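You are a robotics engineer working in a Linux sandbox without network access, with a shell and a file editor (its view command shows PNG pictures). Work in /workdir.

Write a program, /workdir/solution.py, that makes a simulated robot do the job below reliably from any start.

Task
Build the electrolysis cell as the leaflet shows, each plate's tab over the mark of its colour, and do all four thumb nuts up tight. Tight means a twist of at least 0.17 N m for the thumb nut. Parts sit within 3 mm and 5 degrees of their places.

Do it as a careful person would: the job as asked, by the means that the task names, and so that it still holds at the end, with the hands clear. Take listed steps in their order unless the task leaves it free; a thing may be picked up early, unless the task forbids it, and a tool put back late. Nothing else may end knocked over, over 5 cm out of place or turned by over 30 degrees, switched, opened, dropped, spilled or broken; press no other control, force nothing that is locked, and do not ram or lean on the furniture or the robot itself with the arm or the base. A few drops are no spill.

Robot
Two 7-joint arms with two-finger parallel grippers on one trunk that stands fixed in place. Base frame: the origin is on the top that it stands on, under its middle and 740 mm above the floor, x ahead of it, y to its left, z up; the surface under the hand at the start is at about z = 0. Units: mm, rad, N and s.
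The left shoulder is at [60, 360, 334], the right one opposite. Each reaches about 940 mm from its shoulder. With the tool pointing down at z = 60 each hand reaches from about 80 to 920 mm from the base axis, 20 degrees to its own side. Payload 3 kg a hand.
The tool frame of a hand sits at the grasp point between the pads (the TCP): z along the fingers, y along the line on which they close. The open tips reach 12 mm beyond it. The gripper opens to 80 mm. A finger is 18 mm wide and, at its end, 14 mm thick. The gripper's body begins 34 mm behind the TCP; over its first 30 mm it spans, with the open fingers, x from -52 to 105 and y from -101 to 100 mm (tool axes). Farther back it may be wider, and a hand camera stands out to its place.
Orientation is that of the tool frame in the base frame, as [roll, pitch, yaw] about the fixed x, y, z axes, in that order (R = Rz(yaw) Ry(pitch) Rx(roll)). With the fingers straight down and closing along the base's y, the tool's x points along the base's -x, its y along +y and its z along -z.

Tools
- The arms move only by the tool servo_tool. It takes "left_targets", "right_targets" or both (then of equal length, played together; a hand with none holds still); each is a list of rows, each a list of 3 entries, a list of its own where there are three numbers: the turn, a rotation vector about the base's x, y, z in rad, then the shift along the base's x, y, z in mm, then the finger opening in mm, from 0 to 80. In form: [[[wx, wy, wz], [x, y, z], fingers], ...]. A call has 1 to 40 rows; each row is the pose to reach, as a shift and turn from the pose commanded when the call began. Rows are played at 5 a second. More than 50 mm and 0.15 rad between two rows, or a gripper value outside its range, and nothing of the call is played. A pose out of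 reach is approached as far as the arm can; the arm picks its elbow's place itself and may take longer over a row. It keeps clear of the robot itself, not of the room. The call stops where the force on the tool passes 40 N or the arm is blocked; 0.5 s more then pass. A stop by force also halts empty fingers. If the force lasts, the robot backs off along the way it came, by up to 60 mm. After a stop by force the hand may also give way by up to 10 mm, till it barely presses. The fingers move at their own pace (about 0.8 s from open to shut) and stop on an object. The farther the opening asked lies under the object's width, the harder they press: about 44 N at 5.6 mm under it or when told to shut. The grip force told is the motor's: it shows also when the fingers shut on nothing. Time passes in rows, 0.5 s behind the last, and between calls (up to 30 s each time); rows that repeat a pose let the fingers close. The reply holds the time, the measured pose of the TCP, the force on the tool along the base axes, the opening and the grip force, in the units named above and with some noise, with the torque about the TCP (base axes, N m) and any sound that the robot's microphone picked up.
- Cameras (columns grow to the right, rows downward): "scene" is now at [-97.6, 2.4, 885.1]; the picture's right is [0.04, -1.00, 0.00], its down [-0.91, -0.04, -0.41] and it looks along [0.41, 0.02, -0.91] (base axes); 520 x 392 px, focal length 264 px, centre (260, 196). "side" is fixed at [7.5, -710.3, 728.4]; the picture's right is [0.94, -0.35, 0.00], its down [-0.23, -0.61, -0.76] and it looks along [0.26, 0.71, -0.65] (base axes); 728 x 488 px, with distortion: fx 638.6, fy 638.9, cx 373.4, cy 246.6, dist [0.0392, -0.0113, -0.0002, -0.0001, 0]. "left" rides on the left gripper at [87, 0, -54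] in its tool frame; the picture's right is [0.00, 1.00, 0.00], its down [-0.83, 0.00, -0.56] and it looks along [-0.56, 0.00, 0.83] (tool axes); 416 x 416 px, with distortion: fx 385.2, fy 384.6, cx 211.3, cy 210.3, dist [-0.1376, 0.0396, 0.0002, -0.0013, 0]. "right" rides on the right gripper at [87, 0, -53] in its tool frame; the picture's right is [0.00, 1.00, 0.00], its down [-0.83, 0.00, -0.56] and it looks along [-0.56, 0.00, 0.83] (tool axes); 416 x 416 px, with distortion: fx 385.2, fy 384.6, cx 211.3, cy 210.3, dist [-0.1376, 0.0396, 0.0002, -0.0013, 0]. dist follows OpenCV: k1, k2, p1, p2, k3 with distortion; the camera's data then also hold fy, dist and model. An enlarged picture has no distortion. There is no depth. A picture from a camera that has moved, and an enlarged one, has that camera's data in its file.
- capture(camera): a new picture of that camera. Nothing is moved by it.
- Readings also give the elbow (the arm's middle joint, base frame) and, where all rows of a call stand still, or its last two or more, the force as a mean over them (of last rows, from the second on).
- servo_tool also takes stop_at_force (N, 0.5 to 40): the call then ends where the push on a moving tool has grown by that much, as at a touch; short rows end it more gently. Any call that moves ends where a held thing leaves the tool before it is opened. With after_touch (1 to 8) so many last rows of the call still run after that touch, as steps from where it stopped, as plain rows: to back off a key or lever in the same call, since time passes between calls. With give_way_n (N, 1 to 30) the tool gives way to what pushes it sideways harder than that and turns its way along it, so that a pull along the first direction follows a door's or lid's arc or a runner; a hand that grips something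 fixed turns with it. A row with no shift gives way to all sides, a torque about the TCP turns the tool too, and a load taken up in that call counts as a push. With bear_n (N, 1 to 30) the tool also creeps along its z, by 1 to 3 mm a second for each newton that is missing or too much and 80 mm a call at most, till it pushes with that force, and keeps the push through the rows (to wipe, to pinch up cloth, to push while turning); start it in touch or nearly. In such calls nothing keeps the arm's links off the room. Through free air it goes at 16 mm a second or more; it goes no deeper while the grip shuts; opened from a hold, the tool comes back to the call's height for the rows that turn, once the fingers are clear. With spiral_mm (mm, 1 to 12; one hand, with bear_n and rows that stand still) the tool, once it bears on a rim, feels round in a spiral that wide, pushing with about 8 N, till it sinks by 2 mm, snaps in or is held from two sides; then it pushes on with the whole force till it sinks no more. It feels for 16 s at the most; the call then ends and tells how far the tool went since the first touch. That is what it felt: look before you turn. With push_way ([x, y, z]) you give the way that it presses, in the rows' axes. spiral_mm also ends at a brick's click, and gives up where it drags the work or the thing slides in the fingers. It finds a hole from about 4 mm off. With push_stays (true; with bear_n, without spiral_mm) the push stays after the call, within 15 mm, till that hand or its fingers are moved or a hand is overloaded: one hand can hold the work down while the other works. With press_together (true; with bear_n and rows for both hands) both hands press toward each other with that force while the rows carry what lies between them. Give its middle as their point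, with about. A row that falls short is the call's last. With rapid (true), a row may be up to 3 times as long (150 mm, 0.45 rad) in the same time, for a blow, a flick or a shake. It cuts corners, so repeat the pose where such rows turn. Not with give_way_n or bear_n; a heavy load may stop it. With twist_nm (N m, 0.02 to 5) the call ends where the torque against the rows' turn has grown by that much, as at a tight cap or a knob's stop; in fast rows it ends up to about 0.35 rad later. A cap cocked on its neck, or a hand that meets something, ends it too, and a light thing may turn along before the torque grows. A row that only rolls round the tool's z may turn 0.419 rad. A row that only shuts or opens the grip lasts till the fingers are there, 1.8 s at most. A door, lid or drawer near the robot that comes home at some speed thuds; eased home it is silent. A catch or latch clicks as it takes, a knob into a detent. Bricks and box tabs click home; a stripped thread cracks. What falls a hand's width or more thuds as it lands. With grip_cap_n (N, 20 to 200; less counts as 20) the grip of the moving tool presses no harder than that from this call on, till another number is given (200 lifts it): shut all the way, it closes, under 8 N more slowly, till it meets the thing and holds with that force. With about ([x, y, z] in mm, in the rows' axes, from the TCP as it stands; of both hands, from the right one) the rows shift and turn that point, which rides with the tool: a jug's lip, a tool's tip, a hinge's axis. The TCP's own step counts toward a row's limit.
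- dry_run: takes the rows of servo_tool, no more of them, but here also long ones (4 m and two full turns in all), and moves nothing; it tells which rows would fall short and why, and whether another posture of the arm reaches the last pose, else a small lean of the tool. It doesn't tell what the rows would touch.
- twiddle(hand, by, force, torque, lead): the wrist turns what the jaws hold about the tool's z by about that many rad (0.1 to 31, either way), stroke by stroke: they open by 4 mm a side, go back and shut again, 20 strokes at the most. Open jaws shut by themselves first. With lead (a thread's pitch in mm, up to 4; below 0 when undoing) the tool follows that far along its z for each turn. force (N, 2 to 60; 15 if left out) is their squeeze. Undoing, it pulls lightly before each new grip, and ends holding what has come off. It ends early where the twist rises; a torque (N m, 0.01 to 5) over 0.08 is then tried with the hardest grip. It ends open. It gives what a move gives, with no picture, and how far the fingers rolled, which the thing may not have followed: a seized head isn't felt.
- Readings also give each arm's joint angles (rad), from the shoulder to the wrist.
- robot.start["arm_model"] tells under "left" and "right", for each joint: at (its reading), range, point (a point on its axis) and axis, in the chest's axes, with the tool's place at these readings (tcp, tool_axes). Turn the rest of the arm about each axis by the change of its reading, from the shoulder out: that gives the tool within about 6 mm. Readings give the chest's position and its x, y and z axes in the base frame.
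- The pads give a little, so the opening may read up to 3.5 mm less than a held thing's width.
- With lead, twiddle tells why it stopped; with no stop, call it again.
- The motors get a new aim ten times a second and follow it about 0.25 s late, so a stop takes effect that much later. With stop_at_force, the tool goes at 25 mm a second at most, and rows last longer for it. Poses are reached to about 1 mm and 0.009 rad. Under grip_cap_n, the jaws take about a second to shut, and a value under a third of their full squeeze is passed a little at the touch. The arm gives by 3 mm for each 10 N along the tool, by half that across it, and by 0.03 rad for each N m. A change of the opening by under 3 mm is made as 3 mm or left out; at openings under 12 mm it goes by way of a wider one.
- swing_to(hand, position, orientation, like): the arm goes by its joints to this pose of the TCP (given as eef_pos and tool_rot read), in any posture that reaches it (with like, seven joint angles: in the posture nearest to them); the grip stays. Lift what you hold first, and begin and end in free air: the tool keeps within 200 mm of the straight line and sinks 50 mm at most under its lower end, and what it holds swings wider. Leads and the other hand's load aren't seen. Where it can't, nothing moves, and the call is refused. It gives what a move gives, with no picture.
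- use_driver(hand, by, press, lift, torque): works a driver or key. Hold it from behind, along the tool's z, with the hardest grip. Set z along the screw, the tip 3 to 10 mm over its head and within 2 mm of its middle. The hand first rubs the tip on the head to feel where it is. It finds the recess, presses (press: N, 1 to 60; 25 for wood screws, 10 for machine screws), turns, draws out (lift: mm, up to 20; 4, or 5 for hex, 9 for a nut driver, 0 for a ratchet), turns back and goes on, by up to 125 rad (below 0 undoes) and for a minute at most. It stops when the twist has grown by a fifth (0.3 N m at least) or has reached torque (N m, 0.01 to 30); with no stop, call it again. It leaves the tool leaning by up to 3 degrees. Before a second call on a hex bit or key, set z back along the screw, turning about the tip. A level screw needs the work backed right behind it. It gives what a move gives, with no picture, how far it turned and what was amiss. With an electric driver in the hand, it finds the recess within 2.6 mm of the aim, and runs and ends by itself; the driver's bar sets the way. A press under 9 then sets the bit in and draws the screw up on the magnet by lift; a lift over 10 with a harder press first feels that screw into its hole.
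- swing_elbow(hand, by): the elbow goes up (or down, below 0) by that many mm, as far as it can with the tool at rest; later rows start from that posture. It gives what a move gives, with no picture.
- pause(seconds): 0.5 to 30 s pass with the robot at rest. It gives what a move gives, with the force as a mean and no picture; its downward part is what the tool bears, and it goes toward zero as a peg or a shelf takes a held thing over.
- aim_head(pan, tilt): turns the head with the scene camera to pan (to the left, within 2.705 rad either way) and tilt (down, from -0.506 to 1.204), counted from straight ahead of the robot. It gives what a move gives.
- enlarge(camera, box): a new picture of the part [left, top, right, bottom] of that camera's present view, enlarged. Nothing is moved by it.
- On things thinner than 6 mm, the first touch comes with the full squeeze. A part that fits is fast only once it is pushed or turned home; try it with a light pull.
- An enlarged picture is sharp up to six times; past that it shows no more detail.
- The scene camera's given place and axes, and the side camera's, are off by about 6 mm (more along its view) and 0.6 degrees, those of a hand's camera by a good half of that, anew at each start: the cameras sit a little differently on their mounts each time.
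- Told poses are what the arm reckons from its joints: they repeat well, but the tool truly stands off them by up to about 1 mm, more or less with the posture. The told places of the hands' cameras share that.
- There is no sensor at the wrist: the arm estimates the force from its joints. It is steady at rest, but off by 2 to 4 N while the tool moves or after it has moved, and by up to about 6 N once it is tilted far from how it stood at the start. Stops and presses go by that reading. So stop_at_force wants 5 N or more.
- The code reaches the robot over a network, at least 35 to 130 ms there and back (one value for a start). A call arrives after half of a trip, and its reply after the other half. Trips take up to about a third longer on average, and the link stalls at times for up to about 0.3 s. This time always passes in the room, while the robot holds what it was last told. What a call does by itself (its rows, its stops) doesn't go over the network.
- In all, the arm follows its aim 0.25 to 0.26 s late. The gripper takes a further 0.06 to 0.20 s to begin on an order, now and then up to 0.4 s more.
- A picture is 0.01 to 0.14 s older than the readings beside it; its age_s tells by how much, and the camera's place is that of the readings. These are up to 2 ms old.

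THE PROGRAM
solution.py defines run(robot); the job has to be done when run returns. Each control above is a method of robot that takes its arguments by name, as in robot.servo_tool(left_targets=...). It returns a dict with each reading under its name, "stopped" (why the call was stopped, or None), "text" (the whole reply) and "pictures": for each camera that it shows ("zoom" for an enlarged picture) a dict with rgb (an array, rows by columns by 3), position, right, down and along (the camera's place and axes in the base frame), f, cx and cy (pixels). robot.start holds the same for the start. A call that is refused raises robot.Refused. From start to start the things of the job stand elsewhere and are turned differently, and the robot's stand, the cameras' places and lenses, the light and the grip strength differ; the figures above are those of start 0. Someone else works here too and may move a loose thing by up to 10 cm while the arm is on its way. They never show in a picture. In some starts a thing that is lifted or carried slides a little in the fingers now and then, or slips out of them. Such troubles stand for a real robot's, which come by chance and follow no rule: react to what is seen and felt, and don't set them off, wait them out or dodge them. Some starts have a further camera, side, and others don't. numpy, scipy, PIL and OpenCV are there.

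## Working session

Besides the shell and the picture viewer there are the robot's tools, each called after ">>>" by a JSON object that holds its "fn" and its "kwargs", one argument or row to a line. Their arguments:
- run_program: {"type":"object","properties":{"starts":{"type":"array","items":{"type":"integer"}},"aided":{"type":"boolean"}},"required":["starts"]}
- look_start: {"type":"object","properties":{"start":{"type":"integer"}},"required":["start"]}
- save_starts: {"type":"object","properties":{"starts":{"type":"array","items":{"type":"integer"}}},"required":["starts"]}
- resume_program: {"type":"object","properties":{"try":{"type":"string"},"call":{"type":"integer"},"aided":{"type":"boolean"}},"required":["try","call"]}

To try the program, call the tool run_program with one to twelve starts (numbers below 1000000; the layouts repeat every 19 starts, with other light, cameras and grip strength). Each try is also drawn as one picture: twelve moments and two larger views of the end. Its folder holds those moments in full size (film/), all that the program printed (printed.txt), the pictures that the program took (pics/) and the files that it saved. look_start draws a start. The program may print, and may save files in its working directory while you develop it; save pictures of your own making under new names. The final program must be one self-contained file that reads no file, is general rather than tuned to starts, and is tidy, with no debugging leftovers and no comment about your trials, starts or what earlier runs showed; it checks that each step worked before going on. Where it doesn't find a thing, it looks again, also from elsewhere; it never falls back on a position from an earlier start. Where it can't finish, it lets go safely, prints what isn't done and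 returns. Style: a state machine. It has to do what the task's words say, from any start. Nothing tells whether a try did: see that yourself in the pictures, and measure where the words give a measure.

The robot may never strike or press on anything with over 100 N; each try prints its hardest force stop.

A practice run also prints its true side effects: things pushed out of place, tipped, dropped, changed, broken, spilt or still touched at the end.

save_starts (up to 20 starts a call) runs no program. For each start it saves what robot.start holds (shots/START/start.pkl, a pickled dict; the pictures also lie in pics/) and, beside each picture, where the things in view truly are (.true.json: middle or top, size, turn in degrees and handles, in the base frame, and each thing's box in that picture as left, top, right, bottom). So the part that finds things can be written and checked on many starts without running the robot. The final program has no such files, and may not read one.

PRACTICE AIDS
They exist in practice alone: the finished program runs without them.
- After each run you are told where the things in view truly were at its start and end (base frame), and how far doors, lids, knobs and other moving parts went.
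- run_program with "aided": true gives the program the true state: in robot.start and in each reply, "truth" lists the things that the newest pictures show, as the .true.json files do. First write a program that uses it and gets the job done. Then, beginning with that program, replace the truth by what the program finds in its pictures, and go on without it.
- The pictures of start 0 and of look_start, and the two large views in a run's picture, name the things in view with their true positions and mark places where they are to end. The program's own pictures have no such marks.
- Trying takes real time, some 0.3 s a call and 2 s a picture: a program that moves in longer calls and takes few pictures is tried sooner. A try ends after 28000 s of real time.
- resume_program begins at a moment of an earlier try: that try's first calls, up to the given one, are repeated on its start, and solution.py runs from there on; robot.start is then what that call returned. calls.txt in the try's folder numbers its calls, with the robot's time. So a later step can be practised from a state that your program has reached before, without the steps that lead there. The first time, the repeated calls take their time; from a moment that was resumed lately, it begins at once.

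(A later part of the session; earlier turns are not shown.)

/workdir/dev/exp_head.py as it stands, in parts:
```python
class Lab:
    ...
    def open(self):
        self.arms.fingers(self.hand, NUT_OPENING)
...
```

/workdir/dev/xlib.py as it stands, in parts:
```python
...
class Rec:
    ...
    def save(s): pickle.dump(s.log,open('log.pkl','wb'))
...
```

View /workdir/runs/057_start86/film.png

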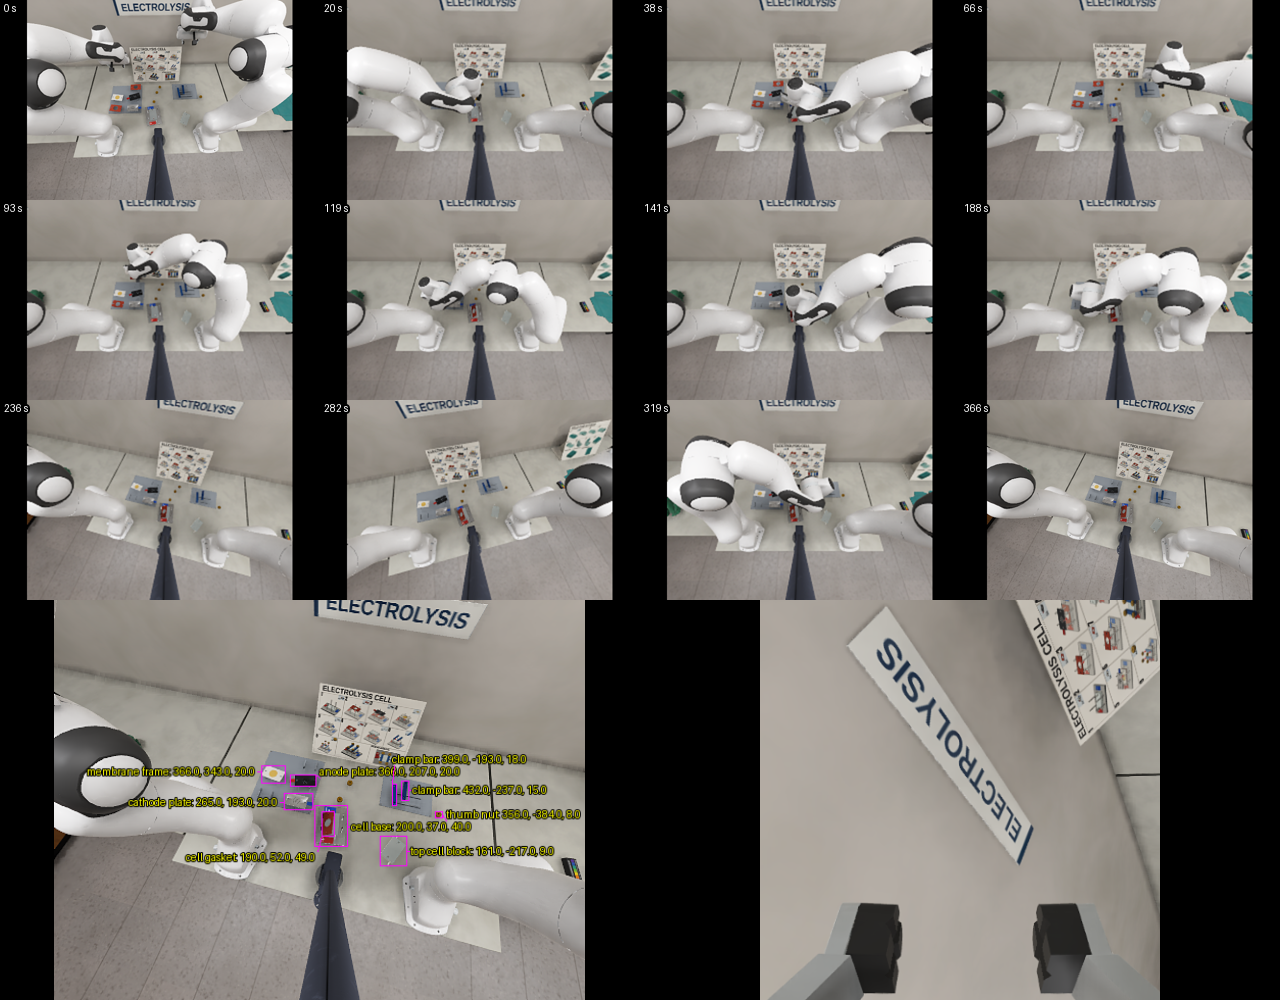

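```bash
cd /workdir; cp final_candidate_1.py solution.py; ls runs/057_start86/pics | grep -v json | tr '\n' ' '; echo; awk '{printf "%s:%s:%s ", $1,$2,substr($4,1,5)}' runs/057_start86/calls.txt; echo; sed -n '/def rivals/,$p' dev/m6_world.py; sed -n '/^def attitudes/,/^def part_in_fingers/p' dev/m4_sight.py
```

```text
000_left.png 000_right.png 000_scene.png 000_side.png 007_scene.png 008_zoom.png 009_zoom.png 010_zoom.png 011_zoom.png 012_zoom.png 013_zoom.png 017_left.png 021_left.png 024_left.png 028_left.png 036_right.png 040_right.png 043_right.png 047_right.png 051_right.png 055_right.png 059_right.png 064_right.png 075_right.png 081_right.png 085_right.png 089_right.png 094_right.png 104_right.png 108_right.png 115_right.png 118_right.png 125_right.png 129_right.png 135_right.png 141_right.png 144_right.png 148_right.png 151_right.png 155_right.png 159_scene.png 160_zoom.png 161_zoom.png 162_zoom.png 163_zoom.png 164_zoom.png 165_zoom.png 168_right.png 174_left.png 181_right.png 185_right.png 188_right.png 193_scene.png 194_zoom.png 195_zoom.png 196_zoom.png 197_zoom.png 198_zoom.png 199_zoom.png 202_right.png 208_left.png 211_left.png 216_scene.png 217_zoom.png 218_zoom.png 219_zoom.png 220_zoom.png 221_zoom.png 222_zoom.png 225_right.png 230_left.png 235_right.png 239_right.png 244_left.png 248_left.png 252_scene.png 253_zoom.png 254_zoom.png 255_zoom.png 256_zoom.png 257_zoom.png 258_zoom.png 
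1:1.4:servo 2:2.7:servo 3:5.4:swing 4:7.5:swing 5:8.6:aim_h 6:8.7:captu 7:8.8:enlar 8:8.8:enlar 9:8.9:enlar 10:9.0:enlar 11:9.1:enlar 12:9.1:enlar 13:14.7:swing 14:15.8:pause 15:15.9:captu 16:19.8:swing 17:20.9:pause 18:20.9:captu 19:23.5:swing 20:24.6:pause 21:24.6:captu 22:25.8:servo 23:26.9:pause 24:27.0:captu 25:28.9:swing 26:32.2:swing 27:36.1:swing 28:37.1:swing 29:38.2:pause 30:38.3:captu 31:42.3:swing 32:43.3:pause 33:43.4:captu 34:45.8:swing 35:46.9:pause 36:47.0:captu 37:48.1:servo 38:49.2:pause 39:49.3:captu 40:60.3:servo 41:61.4:pause 42:61.5:captu 43:66.1:swing 44:67.2:pause 45:67.2:captu 46:74.1:swing 47:75.2:pause 48:75.2:captu 49:77.6:servo 50:80.8:servo 51:81.8:pause 52:81.9:captu 53:83.9:servo 54:85.2:servo 55:86.6:servo 56:88.0:servo 57:89.1:servo 58:90.3:servo 59:91.5:servo 60:92.5:pause 61:92.6:captu 62:95.9:swing 63:97.1:servo 64:98.2:servo 65:99.2:pause 66:99.3:captu 67:103.0:swing 68:104.1:pause 69:104.2:captu 70:112.5:swing 71:113.6:pause 72:113.6:captu 73:115.9:servo 74:118.7:servo 75:119.8:pause 76:119.9:captu 77:121.6:servo 78:123.0:servo 79:124.4:servo 80:125.8:servo 81:127.1:servo 82:128.3:servo 83:129.4:servo 84:130.5:pause 85:130.6:captu 86:133.6:swing 87:134.7:pause 88:134.7:captu 89:136.5:servo 90:138.4:servo 91:139.6:servo 92:140.3:servo 93:141.4:pause 94:141.5:captu 95:146.9:swing 96:148.0:pause 97:148.1:captu 98:149.7:servo 99:151.6:servo 100:152.8:servo 101:153.5:servo 102:154.6:pause 103:154.7:captu 104:160.1:swing 105:161.1:pause 106:161.2:captu 107:162.8:servo 108:164.7:servo 109:165.9:servo 110:166.7:servo 111:167.7:pause 112:167.8:captu 113:173.3:swing 114:174.5:servo 115:177.0:swing 116:178.1:pause 117:178.2:captu 118:180.2:swing 119:181.3:pause 120:181.4:captu 121:188.0:swing 122:189.0:pause 123:189.1:captu 124:194.8:servo 125:195.8:pause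 126:195.9:captu 127:198.8:servo 128:199.9:pause 129:200.0:captu 130:202.8:swing 131:205.9:swing 132:207.2:aim_h 133:207.2:captu 134:207.3:enlar 135:207.4:enlar 136:207.4:enlar 137:207.5:enlar 138:207.6:enlar 139:207.7:enlar 140:213.1:swing 141:214.1:pause 142:214.2:captu 143:221.1:swing 144:226.0:swing 145:227.3:swing 146:228.4:pause 147:228.4:captu 148:231.9:swing 149:235.9:swing 150:240.1:swing 151:241.1:swing 152:242.2:pause 153:242.3:captu 154:254.0:swing 155:255.0:pause 156:255.1:captu 157:258.8:servo 158:259.8:pause 159:259.9:captu 160:262.8:swing 161:266.5:swing 162:267.9:aim_h 163:268.0:captu 164:268.0:enlar 165:268.1:enlar 166:268.2:enlar 167:268.3:enlar 168:268.3:enlar 169:268.4:enlar 170:273.8:swing 171:274.9:pause 172:274.9:captu 173:282.3:swing 174:284.5:swing 175:286.2:swing 176:287.3:pause 177:287.4:captu 178:293.4:swing 179:294.5:pause 180:294.6:captu 181:297.9:swing 182:300.9:swing 183:302.1:aim_h 184:302.2:captu 185:302.2:enlar 186:302.3:enlar 187:302.4:enlar 188:302.5:enlar 189:302.6:enlar 190:302.6:enlar 191:307.9:swing 192:309.0:pause 193:309.1:captu 194:315.3:swing 195:317.6:swing 196:318.6:pause 197:318.7:captu 198:323.8:swing 199:328.1:swing 200:329.1:swing 201:330.1:pause 202:330.2:captu 203:337.9:swing 204:339.0:pause 205:339.1:captu 206:345.8:swing 207:350.8:swing 208:351.8:swing 209:352.9:pause 210:353.0:captu 211:356.3:servo 212:357.4:pause 213:357.5:captu 214:360.4:swing 215:364.0:swing 216:365.3:aim_h 217:365.3:captu 218:365.4:enlar 219:365.5:enlar 220:365.6:enlar 221:365.6:enlar 222:365.7:enlar 223:365.8:enlar 
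    def rivals(self, shape, without=None):
        """The other things of this shape that lie in plain sight."""
        built = self.built_things() if shape in (BAR, NUT) else []
        return [thing for thing in self.known(without) + built if thing.shape is shape]

    def masked(self, view, rivals):
        """The view, blind to the rivals and to the leaflet with its drawings."""
        return view.without([solid.grown(1) for solid in bulk_of(rivals + [self.leaflet])])

    @staticmethod
    def candidates(shape, view, places, count, taken):
        """The likeliest poses among the places for things of this shape, apart from the taken ones."""
        circles = [(thing.place, 18 if shape is NUT else 25) for thing in taken] + list(ROBOT_FEET)
        places = places[outside(places, circles) & view.shows(places)]
        found = search(shape, view, places, count + (8 if shape is BLOCK else 2)) if len(places) else []
        return [(T, score) for T, score in found if outside(T[:3, 3], circles)]

    def rested(self, part, T, eye):
        """The pose T, moved along the line of sight to where the part lies on something."""
        shape, T, doubt = part.shape, tidied(part.shape, T), DEPTH_DOUBT * math.dist(eye, T[:3, 3])
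        if T[2, 2] > 0.9985:
            T = flat(*T[:3, 3], yaw_of(T) if shape.turns else 0)
        floors = [thing.shape.boxes[0].at(thing.pose) for thing in self.trays + [Thing(CELL, self.room.cell)]
                  if thing.pose is not None]
        gaps = [Clutter(boxes, T[:3, 3]).leeway(shape.bulk(T)) for boxes in (floors, self.boxes(part))]
        gap = gaps[0] if gaps[0] < 0 else min(gaps, key=abs)
        return sliding_along(eye, T, -gap) if gap < doubt and (abs(gap) < doubt or gaps[0] < 0) else T

    # -- from a hand

    def convincing(self, shape, T):
        """The least score with which a hand's view shows such a thing there: a tray's ridges mimic the clear block."""
        if shape is BLOCK and any(off_slab(T[:3, 3] * (1, 1, 0), b.pose, b.half) < 5 for b in bulk_of(self.trays)):
            return 0.5
        return 0.33 if shape in (BLOCK, NUT) else 0.42

    def hunt(self, part, view, point):
        """Looks around the point, also on the cell, for a part whose place is not known."""
        shape, rivals = part.shape, self.rivals(part.shape)
        levels = [grid((*point[:2], 10), 150, 5)]
        if math.dist(point[:2], self.room.cell[:2, 3]) < 150:
            levels += [grid(self.room.cell[:3, 3] + (0, 0, height), 70, 4) for height in (35, 55, 75)]
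        masked = self.masked(view, rivals)
        found = [entry for places in levels for entry in self.candidates(shape, masked, places, 1, rivals)]
        T, score = max(found, key=lambda entry: entry[1], default=(None, 0))
        if T is not None and score >= self.convincing(shape, T):
            part.pose, part.seen_close, part.leads = self.rested(part, T, view.eye), True, []

    def sight(self, part, view, reach, spread, heights=None):
        """Looks for the part within reach of where it is thought to be; tells whether it is there."""
        rivals = [thing for thing in self.rivals(part.shape, part) if math.dist(thing.place, part.place) > 20]
        views = [self.masked(view, rivals) if reach > 30 else view]
        T, score = locate(part.shape, views, part.pose, reach, spread, heights)
        if score < self.convincing(part.shape, T) or any(math.dist(thing.place, T[:3, 3]) < 10 for thing in rivals):
            return False
        part.pose, part.seen_close = self.rested(part, T, view.eye), True
        return True

    def sight_around(self, part, view):
        """Looks for the part at its place and then around it, and takes in its neighbours as well."""
        if not (self.sight(part, view, 24, 0.35) or self.sight(part, view, 120, math.pi, (5, 20))):
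            return False
        for thing in self.known(part):
            if math.dist(thing.place, part.place) < 130 and view.shows(thing.place[None])[0] and not thing.seen_close:
                self.sight(thing, view, 15, 0.2)
        for fixture in self.trays + [self.leaflet]:
            if fixture.pose is not None and min(off_slab(part.place, b.pose, b.half) for b in bulk_of([fixture])) < 70:
                self.refit_fixture(fixture, view)
        part.pose = self.rested(part, part.pose, view.eye)
        return True

    def refit_fixture(self, fixture, view):
        view = view.without(bulk_of(self.known()))
        views, steps = ([view, fixture.portrait], (0,)) if fixture.portrait else ([view], range(-9, 10, 3))
        starts = [fixture.pose @ pose((x, y, 0)) for x in steps for y in steps]
        T, score = best_fit(fixture.shape, starts, views, (4, 4, 0.1, 0.001, 0.001, 0.01), 3)
        if score > 0.4:
            fixture.pose, fixture.portrait = T, views[-1]
            self.room.leaflet = self.leaflet.pose

    def sight_cell(self, view, blocks=()):
        """Measures the cell's pose; blocks hide parts of it. The bars have play, so they only guide the fit."""
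        whole = CELL.with_parts(self.built, (BAR, NUT))
        outline, before = whole.without_colours(), self.room.cell
        starts = [before @ pose((x, y, 0)) for x in (-4, 0, 4) for y in (-4, 0, 4)]
        T, score = best_fit(outline, starts, [view], LEVEL, 3, blocks)
        if score < (0.33 if apart(T, before)[0] < 1.5 else 0.45):
            rough, _ = locate(whole, [view.without(blocks[:1])], before, 110, 0.8)
            T, score = fit(outline, standing(view.eye, rough), [view], LEVEL, 3, blocks)
            if score < 0.5:
                raise CellLost("the cell is not where it was")
        exact = CELL.with_parts(self.built, (NUT,)).without_colours()
        T, _ = fit(exact, T, [view], (0.7, 0.7, 0.1, 0.001, 0.001, 0.015), 1.0, blocks)
        self.room.cell = flat(*T[:2, 3], 0, yaw_of(T))

    def sight_on_guides(self, shape, seat, view):
        """The pose of a part that is on the pins or rods over this seat, or None if none shows there."""
        starts = [self.room.cell @ seat @ pose((0, 0, z)) for z in (0, 3, 6, 10, 15, 22)]
        slack = (0.3, 0.3, 5, 0.02, 0.02, 0.02) if shape is NUT else (0.7, 0.7, 5, 0.1, 0.1, 0.02)
        T, score = best_fit(off_the_table(shape), starts, [view], slack, 2.5)
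        return T if score > 0.48 else None
def attitudes(shape):
    """The ways in which a thing may lie: flat first, then leaning."""
    if shape is NUT:
        leans = itertools.product(np.arange(24) * math.tau / 24, (0.35, 0.84, math.pi / 2))
        return [pose(), DOWN] + [flat(0, 0, 0, yaw) @ pose(turn=(lean, 0, 0)) for yaw, lean in leans]
    if shape is BAR:
        turns = [(0, 0.2, 0), (0, -0.2, 0), (0.6, 0, 0), (-0.6, 0, 0), (math.pi / 2, 0, 0)]
    elif shape.fixture:
        turns = []
    else:
        turns = [(0.42, 0, 0), (-0.42, 0, 0), (0, 0.3, 0), (0, -0.3, 0)]
    return [pose()] + [pose(turn=turn) for turn in turns]


def yaws_of(shape, around, spread, step):
    if not shape.turns:
        return np.array([around])
    count = int(min(spread, math.pi / shape.turns) / step)
    return around + np.arange(-count, count + 1) * step


def locate(shape, views, guess, reach, spread, heights=None):
    """The best pose within reach of the guess, turned from it by no more than spread, and its score."""
    places = np.concatenate([grid((*guess[:2, 3], z), reach, 3.0 if reach < 40 else 4.0)
                             for z in heights or [guess[2, 3]]])
    if shape is NUT:
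        scores = sum(scan(shape, view, pose(), places) for view in views)
        return nut_pose(views[0], pose(places[scores.argmax()]), attitudes(shape), 9)
    slack = STANDING if shape.fixture else FREE
    fits = []
    for lean in attitudes(shape):
        yaws = yaws_of(shape, yaw_of(guess), spread, 0.03 if shape.fixture else 0.1)
        turns = [flat(0, 0, 0, yaw) @ lean for yaw in yaws]
        scores = np.array([sum(scan(shape, view, turned, places) for view in views) for turned in turns])
        turn, place = np.unravel_index(scores.argmax(), scores.shape)
        fits.append(fit(shape, moved(turns[turn], places[place]), views, slack))
    T, _ = max(fits, key=lambda found: found[1] - 0.02 * (1 - found[0][2, 2]) - 0.03 * tilt_of(found[0]))
    return fit(shape, T, views, slack, reach=2.0)


def search(shape, view, places, count, spread=math.pi):
    """Poses and scores of the likeliest things of this shape among the places, the best first."""
    yaws = yaws_of(shape, 0.0, spread, 0.2 if spread > 1 else 0.04)
    strips = np.array_split(places, 1 + len(places) // 2500)
    scores = np.array([np.concatenate([scan(shape, view, flat(0, 0, 0, yaw), strip, 3.5) for strip in strips])
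                       for yaw in yaws])
    best, found = scores.max(0), []
    for _ in range(count):
        place = best.argmax()
        guess = flat(*places[place], yaws[scores[:, place].argmax()])
        found.append(locate(shape, [view], guess, 12, min(0.3, spread / 4)))
        best[np.linalg.norm(places - places[place], axis=1) < 22] = 0
    found.sort(key=lambda entry: -entry[1])
    return [entry for n, entry in enumerate(found) if all(apart(entry[0], T)[0] > 12 for T, _ in found[:n])]


def best_fit(shape, starts, views, slack, reach, blocks=()):
    """The best of the fits from several starting poses."""
    T, _ = max((fit(shape, start, views, slack, reach, blocks) for start in starts), key=lambda found: found[1])
    return fit(shape, T, views, slack, 1.0, blocks)


def part_in_fingers(shape, view, tool, held):
```

```bash
cd /workdir; python3 - <<'EOF'
from PIL import Image, ImageDraw
names='064_right 075_right 081_right 085_right 104_right 108_right 115_right 141_right 144_right 148_right 151_right 155_right'.split()
W=Image.new('RGB',(416*4,416*3))
for i,n in enumerate(names):
    im=Image.open(f'runs/057_start86/pics/{n}.png').convert('RGB'); ImageDraw.Draw(im).text((4,4),n,fill=(255,255,0)); W.paste(im,(416*(i%4),416*(i//4)))
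W.save('v/a.png')
EOF
cat runs/057_start86/pics/081_right.json; sed -n '/^PLAIN, RED/,/^def tray_shape/p' dev/m3_shapes.py | sed -n '1,20p;165,275p'; cat dev/lib.py
```

```text
{"position": [200.2, -38.8, 182.3], "right": [-1.0, -0.0015, 0.0014], "down": [-0.0005, 0.828, 0.5607], "along": [-0.002, 0.5607, -0.828], "f": 385.2, "cx": 211.3, "cy": 210.3, "fy": 384.6, "dist": [-0.1376, 0.0396, 0.0002, -0.0013, 0], "model": "radial", "age_s": 0.032}PLAIN, RED, YELLOW, BLUE, DARK, TINT = range(6)


@dataclass
class Box:
    pose: np.ndarray
    half: np.ndarray

    def at(self, T):
        return Box(T @ self.pose, self.half)

    def grown(self, margin):
        return Box(self.pose, self.half + margin)

    def corners(self):
        return carry(self.pose, np.array(list(itertools.product((-1, 1), repeat=3))) * self.half)

    def wires(self):
        """Points along the twelve edges."""
        lines = []
    shape.slab((-46, 46), (-28, 28), z, colour)
    shape.holds.append(Hold(shape.boxes[0], 10, ALONG_THE_SIDES))
    for x in (-PIN_X, PIN_X):
        shape.circle(x, 0, 3.6, (z[1], z[1]), count=8)
    if colour != PLAIN:
        shape.spot((-40, -27, 27, 40), (-22, -10, 10, 22), z[1], colour)
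        shape.spot((-13, 0, 13), (-23.5, 23.5), z[1], colour)
    if tab:
        shape.slab((46, 70), (-8, 8), z, tab, spacing=3)
        shape.spot((50, 54, 58, 62, 66), (-4, 0, 4), z[1], tab)
        shape.spot((38, 50, 58, 66, 77), (-15, 15), z[1], -tab)
        shape.spot((-20, 0, 20, 40, 77), (0,), z[1], -tab)
        shape.ring_of_spots(12, z[1], -YELLOW)
    return shape


def gasket_shape():
    shape = sheet_shape("gasket", 3, RED)
    shape.circle(0, 0, 19, (-1.5, 1.5), RED, count=28)
    shape.ring_of_spots(12, 1.5, -RED)
    shape.spot((-54, 54), (-20, 0, 20), 1.5, -RED)
    shape.spot((-30, 0, 30), (-35, 35), 1.5, -RED)
    wall = box((-9, 9), (17, 46), (-1.5, 1.5))      # between its window and its end
    shape.holds += [Hold(wall.at(flat(0, 0, 0, s * math.pi / 2)), 6.5, cost=1.5) for s in (-1, 1)]
    return shape


def membrane_shape():
    shape = sheet_shape("membrane frame", 4)
    shape.circle(0, 0, 19, (1.2, 1.2), YELLOW, count=28, hole=False)
    for radius, colour in ((7, YELLOW), (15, YELLOW), (24, -YELLOW)):
        shape.ring_of_spots(radius, 2, colour)
    return shape


def block_shape():
    shape = Shape("top block")
    shape.slab((-46, 46), (-28, 28), (-9, 9))
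    shape.holds.append(Hold(shape.boxes[0], 16, ALONG_THE_SIDES))
    for s in (-1, 1):
        shape.circle(s * PIN_X, 0, 3.6, (9, 9), count=8)
        shape.post((s * 52, s * 17, 0), (s * 59, s * 17, 0), 3.0, 4)
        shape.boxes.append(box((s * 46, s * 61), (s * 13, s * 21), (-4, 4)))
    shape.spot((-40, -20, 0, 20, 40), (-21, 0, 21), 9, TINT)
    shape.spot((-40, -20, 0, 20, 40), (-37, 37), 0, -TINT)
    shape.spot((-55, 55), (-17, 0, 17), 0, -TINT)
    return shape


def bar_shape():
    shape = Shape("clamp bar")
    shape.slab((-50, 50), (-8, 8), (-4, 4), BLUE, spacing=3.5)
    faces = box((-50, 50), (-4, 4), (-8, 8)).at(pose(turn=(math.pi / 2, 0, 0)))
    shape.holds += [Hold(shape.boxes[0], 7, ALONG_THE_SIDES), Hold(faces, 5, cost=1.0)]
    for x in (-ROD_Y, ROD_Y):
        shape.circle(x, 0, 3.6, (4, 4), count=8)
    shape.spot((-46, -32, -20, -7, 7, 20, 32, 46), (-4.5, 4.5), 4, BLUE)
    shape.spot((-42, -21, 0, 21, 42), (-17, 17), 0, -BLUE)
    shape.spot((-59, 59), (-3, 3), 0, -BLUE)
    return shape


def nut_shape():
    """A knurled wheel on a collar."""
    shape = Shape("thumb nut", turns=0)
    shape.circle(0, 0, 11.9, (-2.5, 7.5), YELLOW, count=32, hole=False)
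    shape.circle(0, 0, 6.5, (-7.5, -7.5), YELLOW, count=12, hole=False)
    shape.circle(0, 0, 3.2, (7.5, 7.5), count=12)
    shape.post((0, 0, -1), (0, 0, 6), 12.1, 3, YELLOW)
    shape.post((0, 0, -6), (0, 0, -4), 6.5, 2, YELLOW)
    shape.ring_of_spots(7.5, 5, YELLOW)
    shape.ring_of_spots(19, 2, -YELLOW)
    for yaw in np.arange(4) * math.pi / 4:
        shape.boxes += [box((-r, r), (-0.41 * r, 0.41 * r), z).at(flat(0, 0, 0, yaw))
                        for r, z in ((11, (-2.5, 7.5)), (6, (-7.5, -2.5)))]
    shape.covers = [solid.grown(-0.4) for solid in shape.boxes[::2]]
    across = box((-5, 5), (-12, 12), (-2.5, 7.5))
    shape.holds = [Hold(across.at(flat(0, 0, 0, n * math.pi / 12)), 12.5) for n in range(12)]
    return shape


def cell_shape():
    shape = Shape("cell base", turns=1, fixture=True)
    shape.slab((-79.3, 79.3), (-59.3, 59.3), (0, PLATE_TOP), spacing=12)
    for x, colour in (((53.15, 76.85), BLUE), ((-76.85, -53.15), RED)):
        shape.slab(x, (-12.85, 36.85), (12.2, 12.2), colour, spacing=2.5, solid=False)
        shape.spot(np.linspace(*x, 5)[1:-1], (-8, 0, 8, 16), 12.2, colour)
        shape.spot(np.linspace(*x, 5)[1:-1], (-21, 45), 12.2, -colour)
    shape.covers = [box((-46, 46), (-28, 28), (PLATE_TOP, STACK_FOOT))]
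    shape.boxes += shape.covers
    for s in (-1, 1):
        shape.boxes.append(box((s * 46, s * 61), (s * 13, s * 21), (17, 25)))
        shape.boxes.append(box((s * PIN_X - 2.5, s * PIN_X + 2.5), (-2.5, 2.5), (STACK_FOOT, PIN_TOP)))
    for x, y in RODS:
        shape.post((x, y, 20), (x, y, 68), 2.9, 8)
        shape.post((x, y, 73.5), (x, y, 78.5), 2.9, 4)
        shape.circle(x, y, 2.4, (ROD_TOP, ROD_TOP), count=10, hole=False)
        shape.boxes.append(box((x - 2.7, x + 2.7), (y - 2.7, y + 2.7), (PLATE_TOP, ROD_TOP)))
    return shape


def tray_shape(name, half_x, half_y):
import sys,glob,pickle; sys.path.insert(0,'/workdir/dev')
from load import *
from mont import mont
for _f in ('m0_head','m1_body','m2_arms','m3_shapes','m4_sight','m5_plan','m6_world','m7_job'):
    exec(compile(open(f'/workdir/dev/{_f}.py').read(),_f,'exec'))
np.set_printoptions(precision=2,suppress=True,linewidth=200)
NAMES={'cell gasket':GASKET,'anode plate':ANODE,'cathode plate':CATHODE,'membrane frame':MEMBRANE,'top cell block':BLOCK,'clamp bar':BAR,'thumb nut':NUT,'cell base':CELL}
SH={s.name:s for s in (GASKET,ANODE,CATHODE,MEMBRANE,BLOCK,BAR,NUT,CELL,SHEET_TRAY,BAR_TRAY,LEAFLET)}
def tpose(t):
    T=flat(*t['centre'],math.radians(t['yaw'])); n=t['name']
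    if 'anode' in n: T=T@flat(12,0,0,math.pi)
    if 'cathode' in n: T=T@flat(-12,0,0,0)
    if 'bar' in n: T=T@flat(0,0,0,math.pi/2)
    if 'base' in n: T[2,3]=0
    if n=='leaflet': T=T@flat(0,-96.5,-133,math.pi/2)
    return T
def fingers_at(tool,w): return [box((-12,12),(s*(w/2-2),s*(w/2+32)),(-34,14)).at(tool) for s in(-1,1)]
def draw(v,items,k=2,blocks=()):
    im=cv2.resize(np.uint8(np.clip(v.rgb[:,:,::-1],0,255)),None,fx=k,fy=k,interpolation=cv2.INTER_CUBIC)
    for sh,T in items:
        if T is None: continue
        p,n,o,w,q=match(sh,T,v,2.0,blocks)
        for u,g in zip(v.project(carry(T,p)),q/(1+o**4)):
            cv2.circle(im,tuple(int(x) for x in np.round(((u+.5)*k-.5)*8)),9,(0,255,0) if g>.4 else (255,0,255),-1,cv2.LINE_AA,3)
    return im
_C={}
def views(run):
    if run not in _C: _C.clear(); _C[run]=pickle.load(open(glob.glob(f'/workdir/runs/*{run}/views.pkl')[0],'rb'))
    return _C[run]
def view(run,i):
    d=views(run)[i]; v=View.__new__(View); v.camera=Camera(); v.camera.mount=d['mount']
    v.rgb=np.float32(d['rgb']); v.told,v.focal,v.centre,v.grain,v.layers=d['told'],d['focal'],d['centre'],d['grain'],{}
    v.known=np.unpackbits(d['known'])[:v.rgb.shape[0]*v.rgb.shape[1]].reshape(v.rgb.shape[:2])>0
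    v.blocks=fingers_at(d['tool'],d['width']); v.d=d
    return v
def world_at(run,i):
    d=views(run)[i]; room=Room(); room.cell=d['cell']; W=World(room)
    for t,(n,T) in zip(W.trays+[W.leaflet],d['fixtures']): t.pose=T
    room.leaflet=W.leaflet.pose
    W.loose=[Thing(SH[n],T) for n,T in d['loose']]; W.built=[Thing(SH[n],T) for n,T in d['built']]
    part=None
    if d['part'] and d['part'][1] is not None: part=min([t for t in W.known() if t.shape.name==d['part'][0]],key=lambda t:apart(t.pose,d['part'][1])[0])
    return d,room,W,part,assembly()[min(11,len(W.built))]
```

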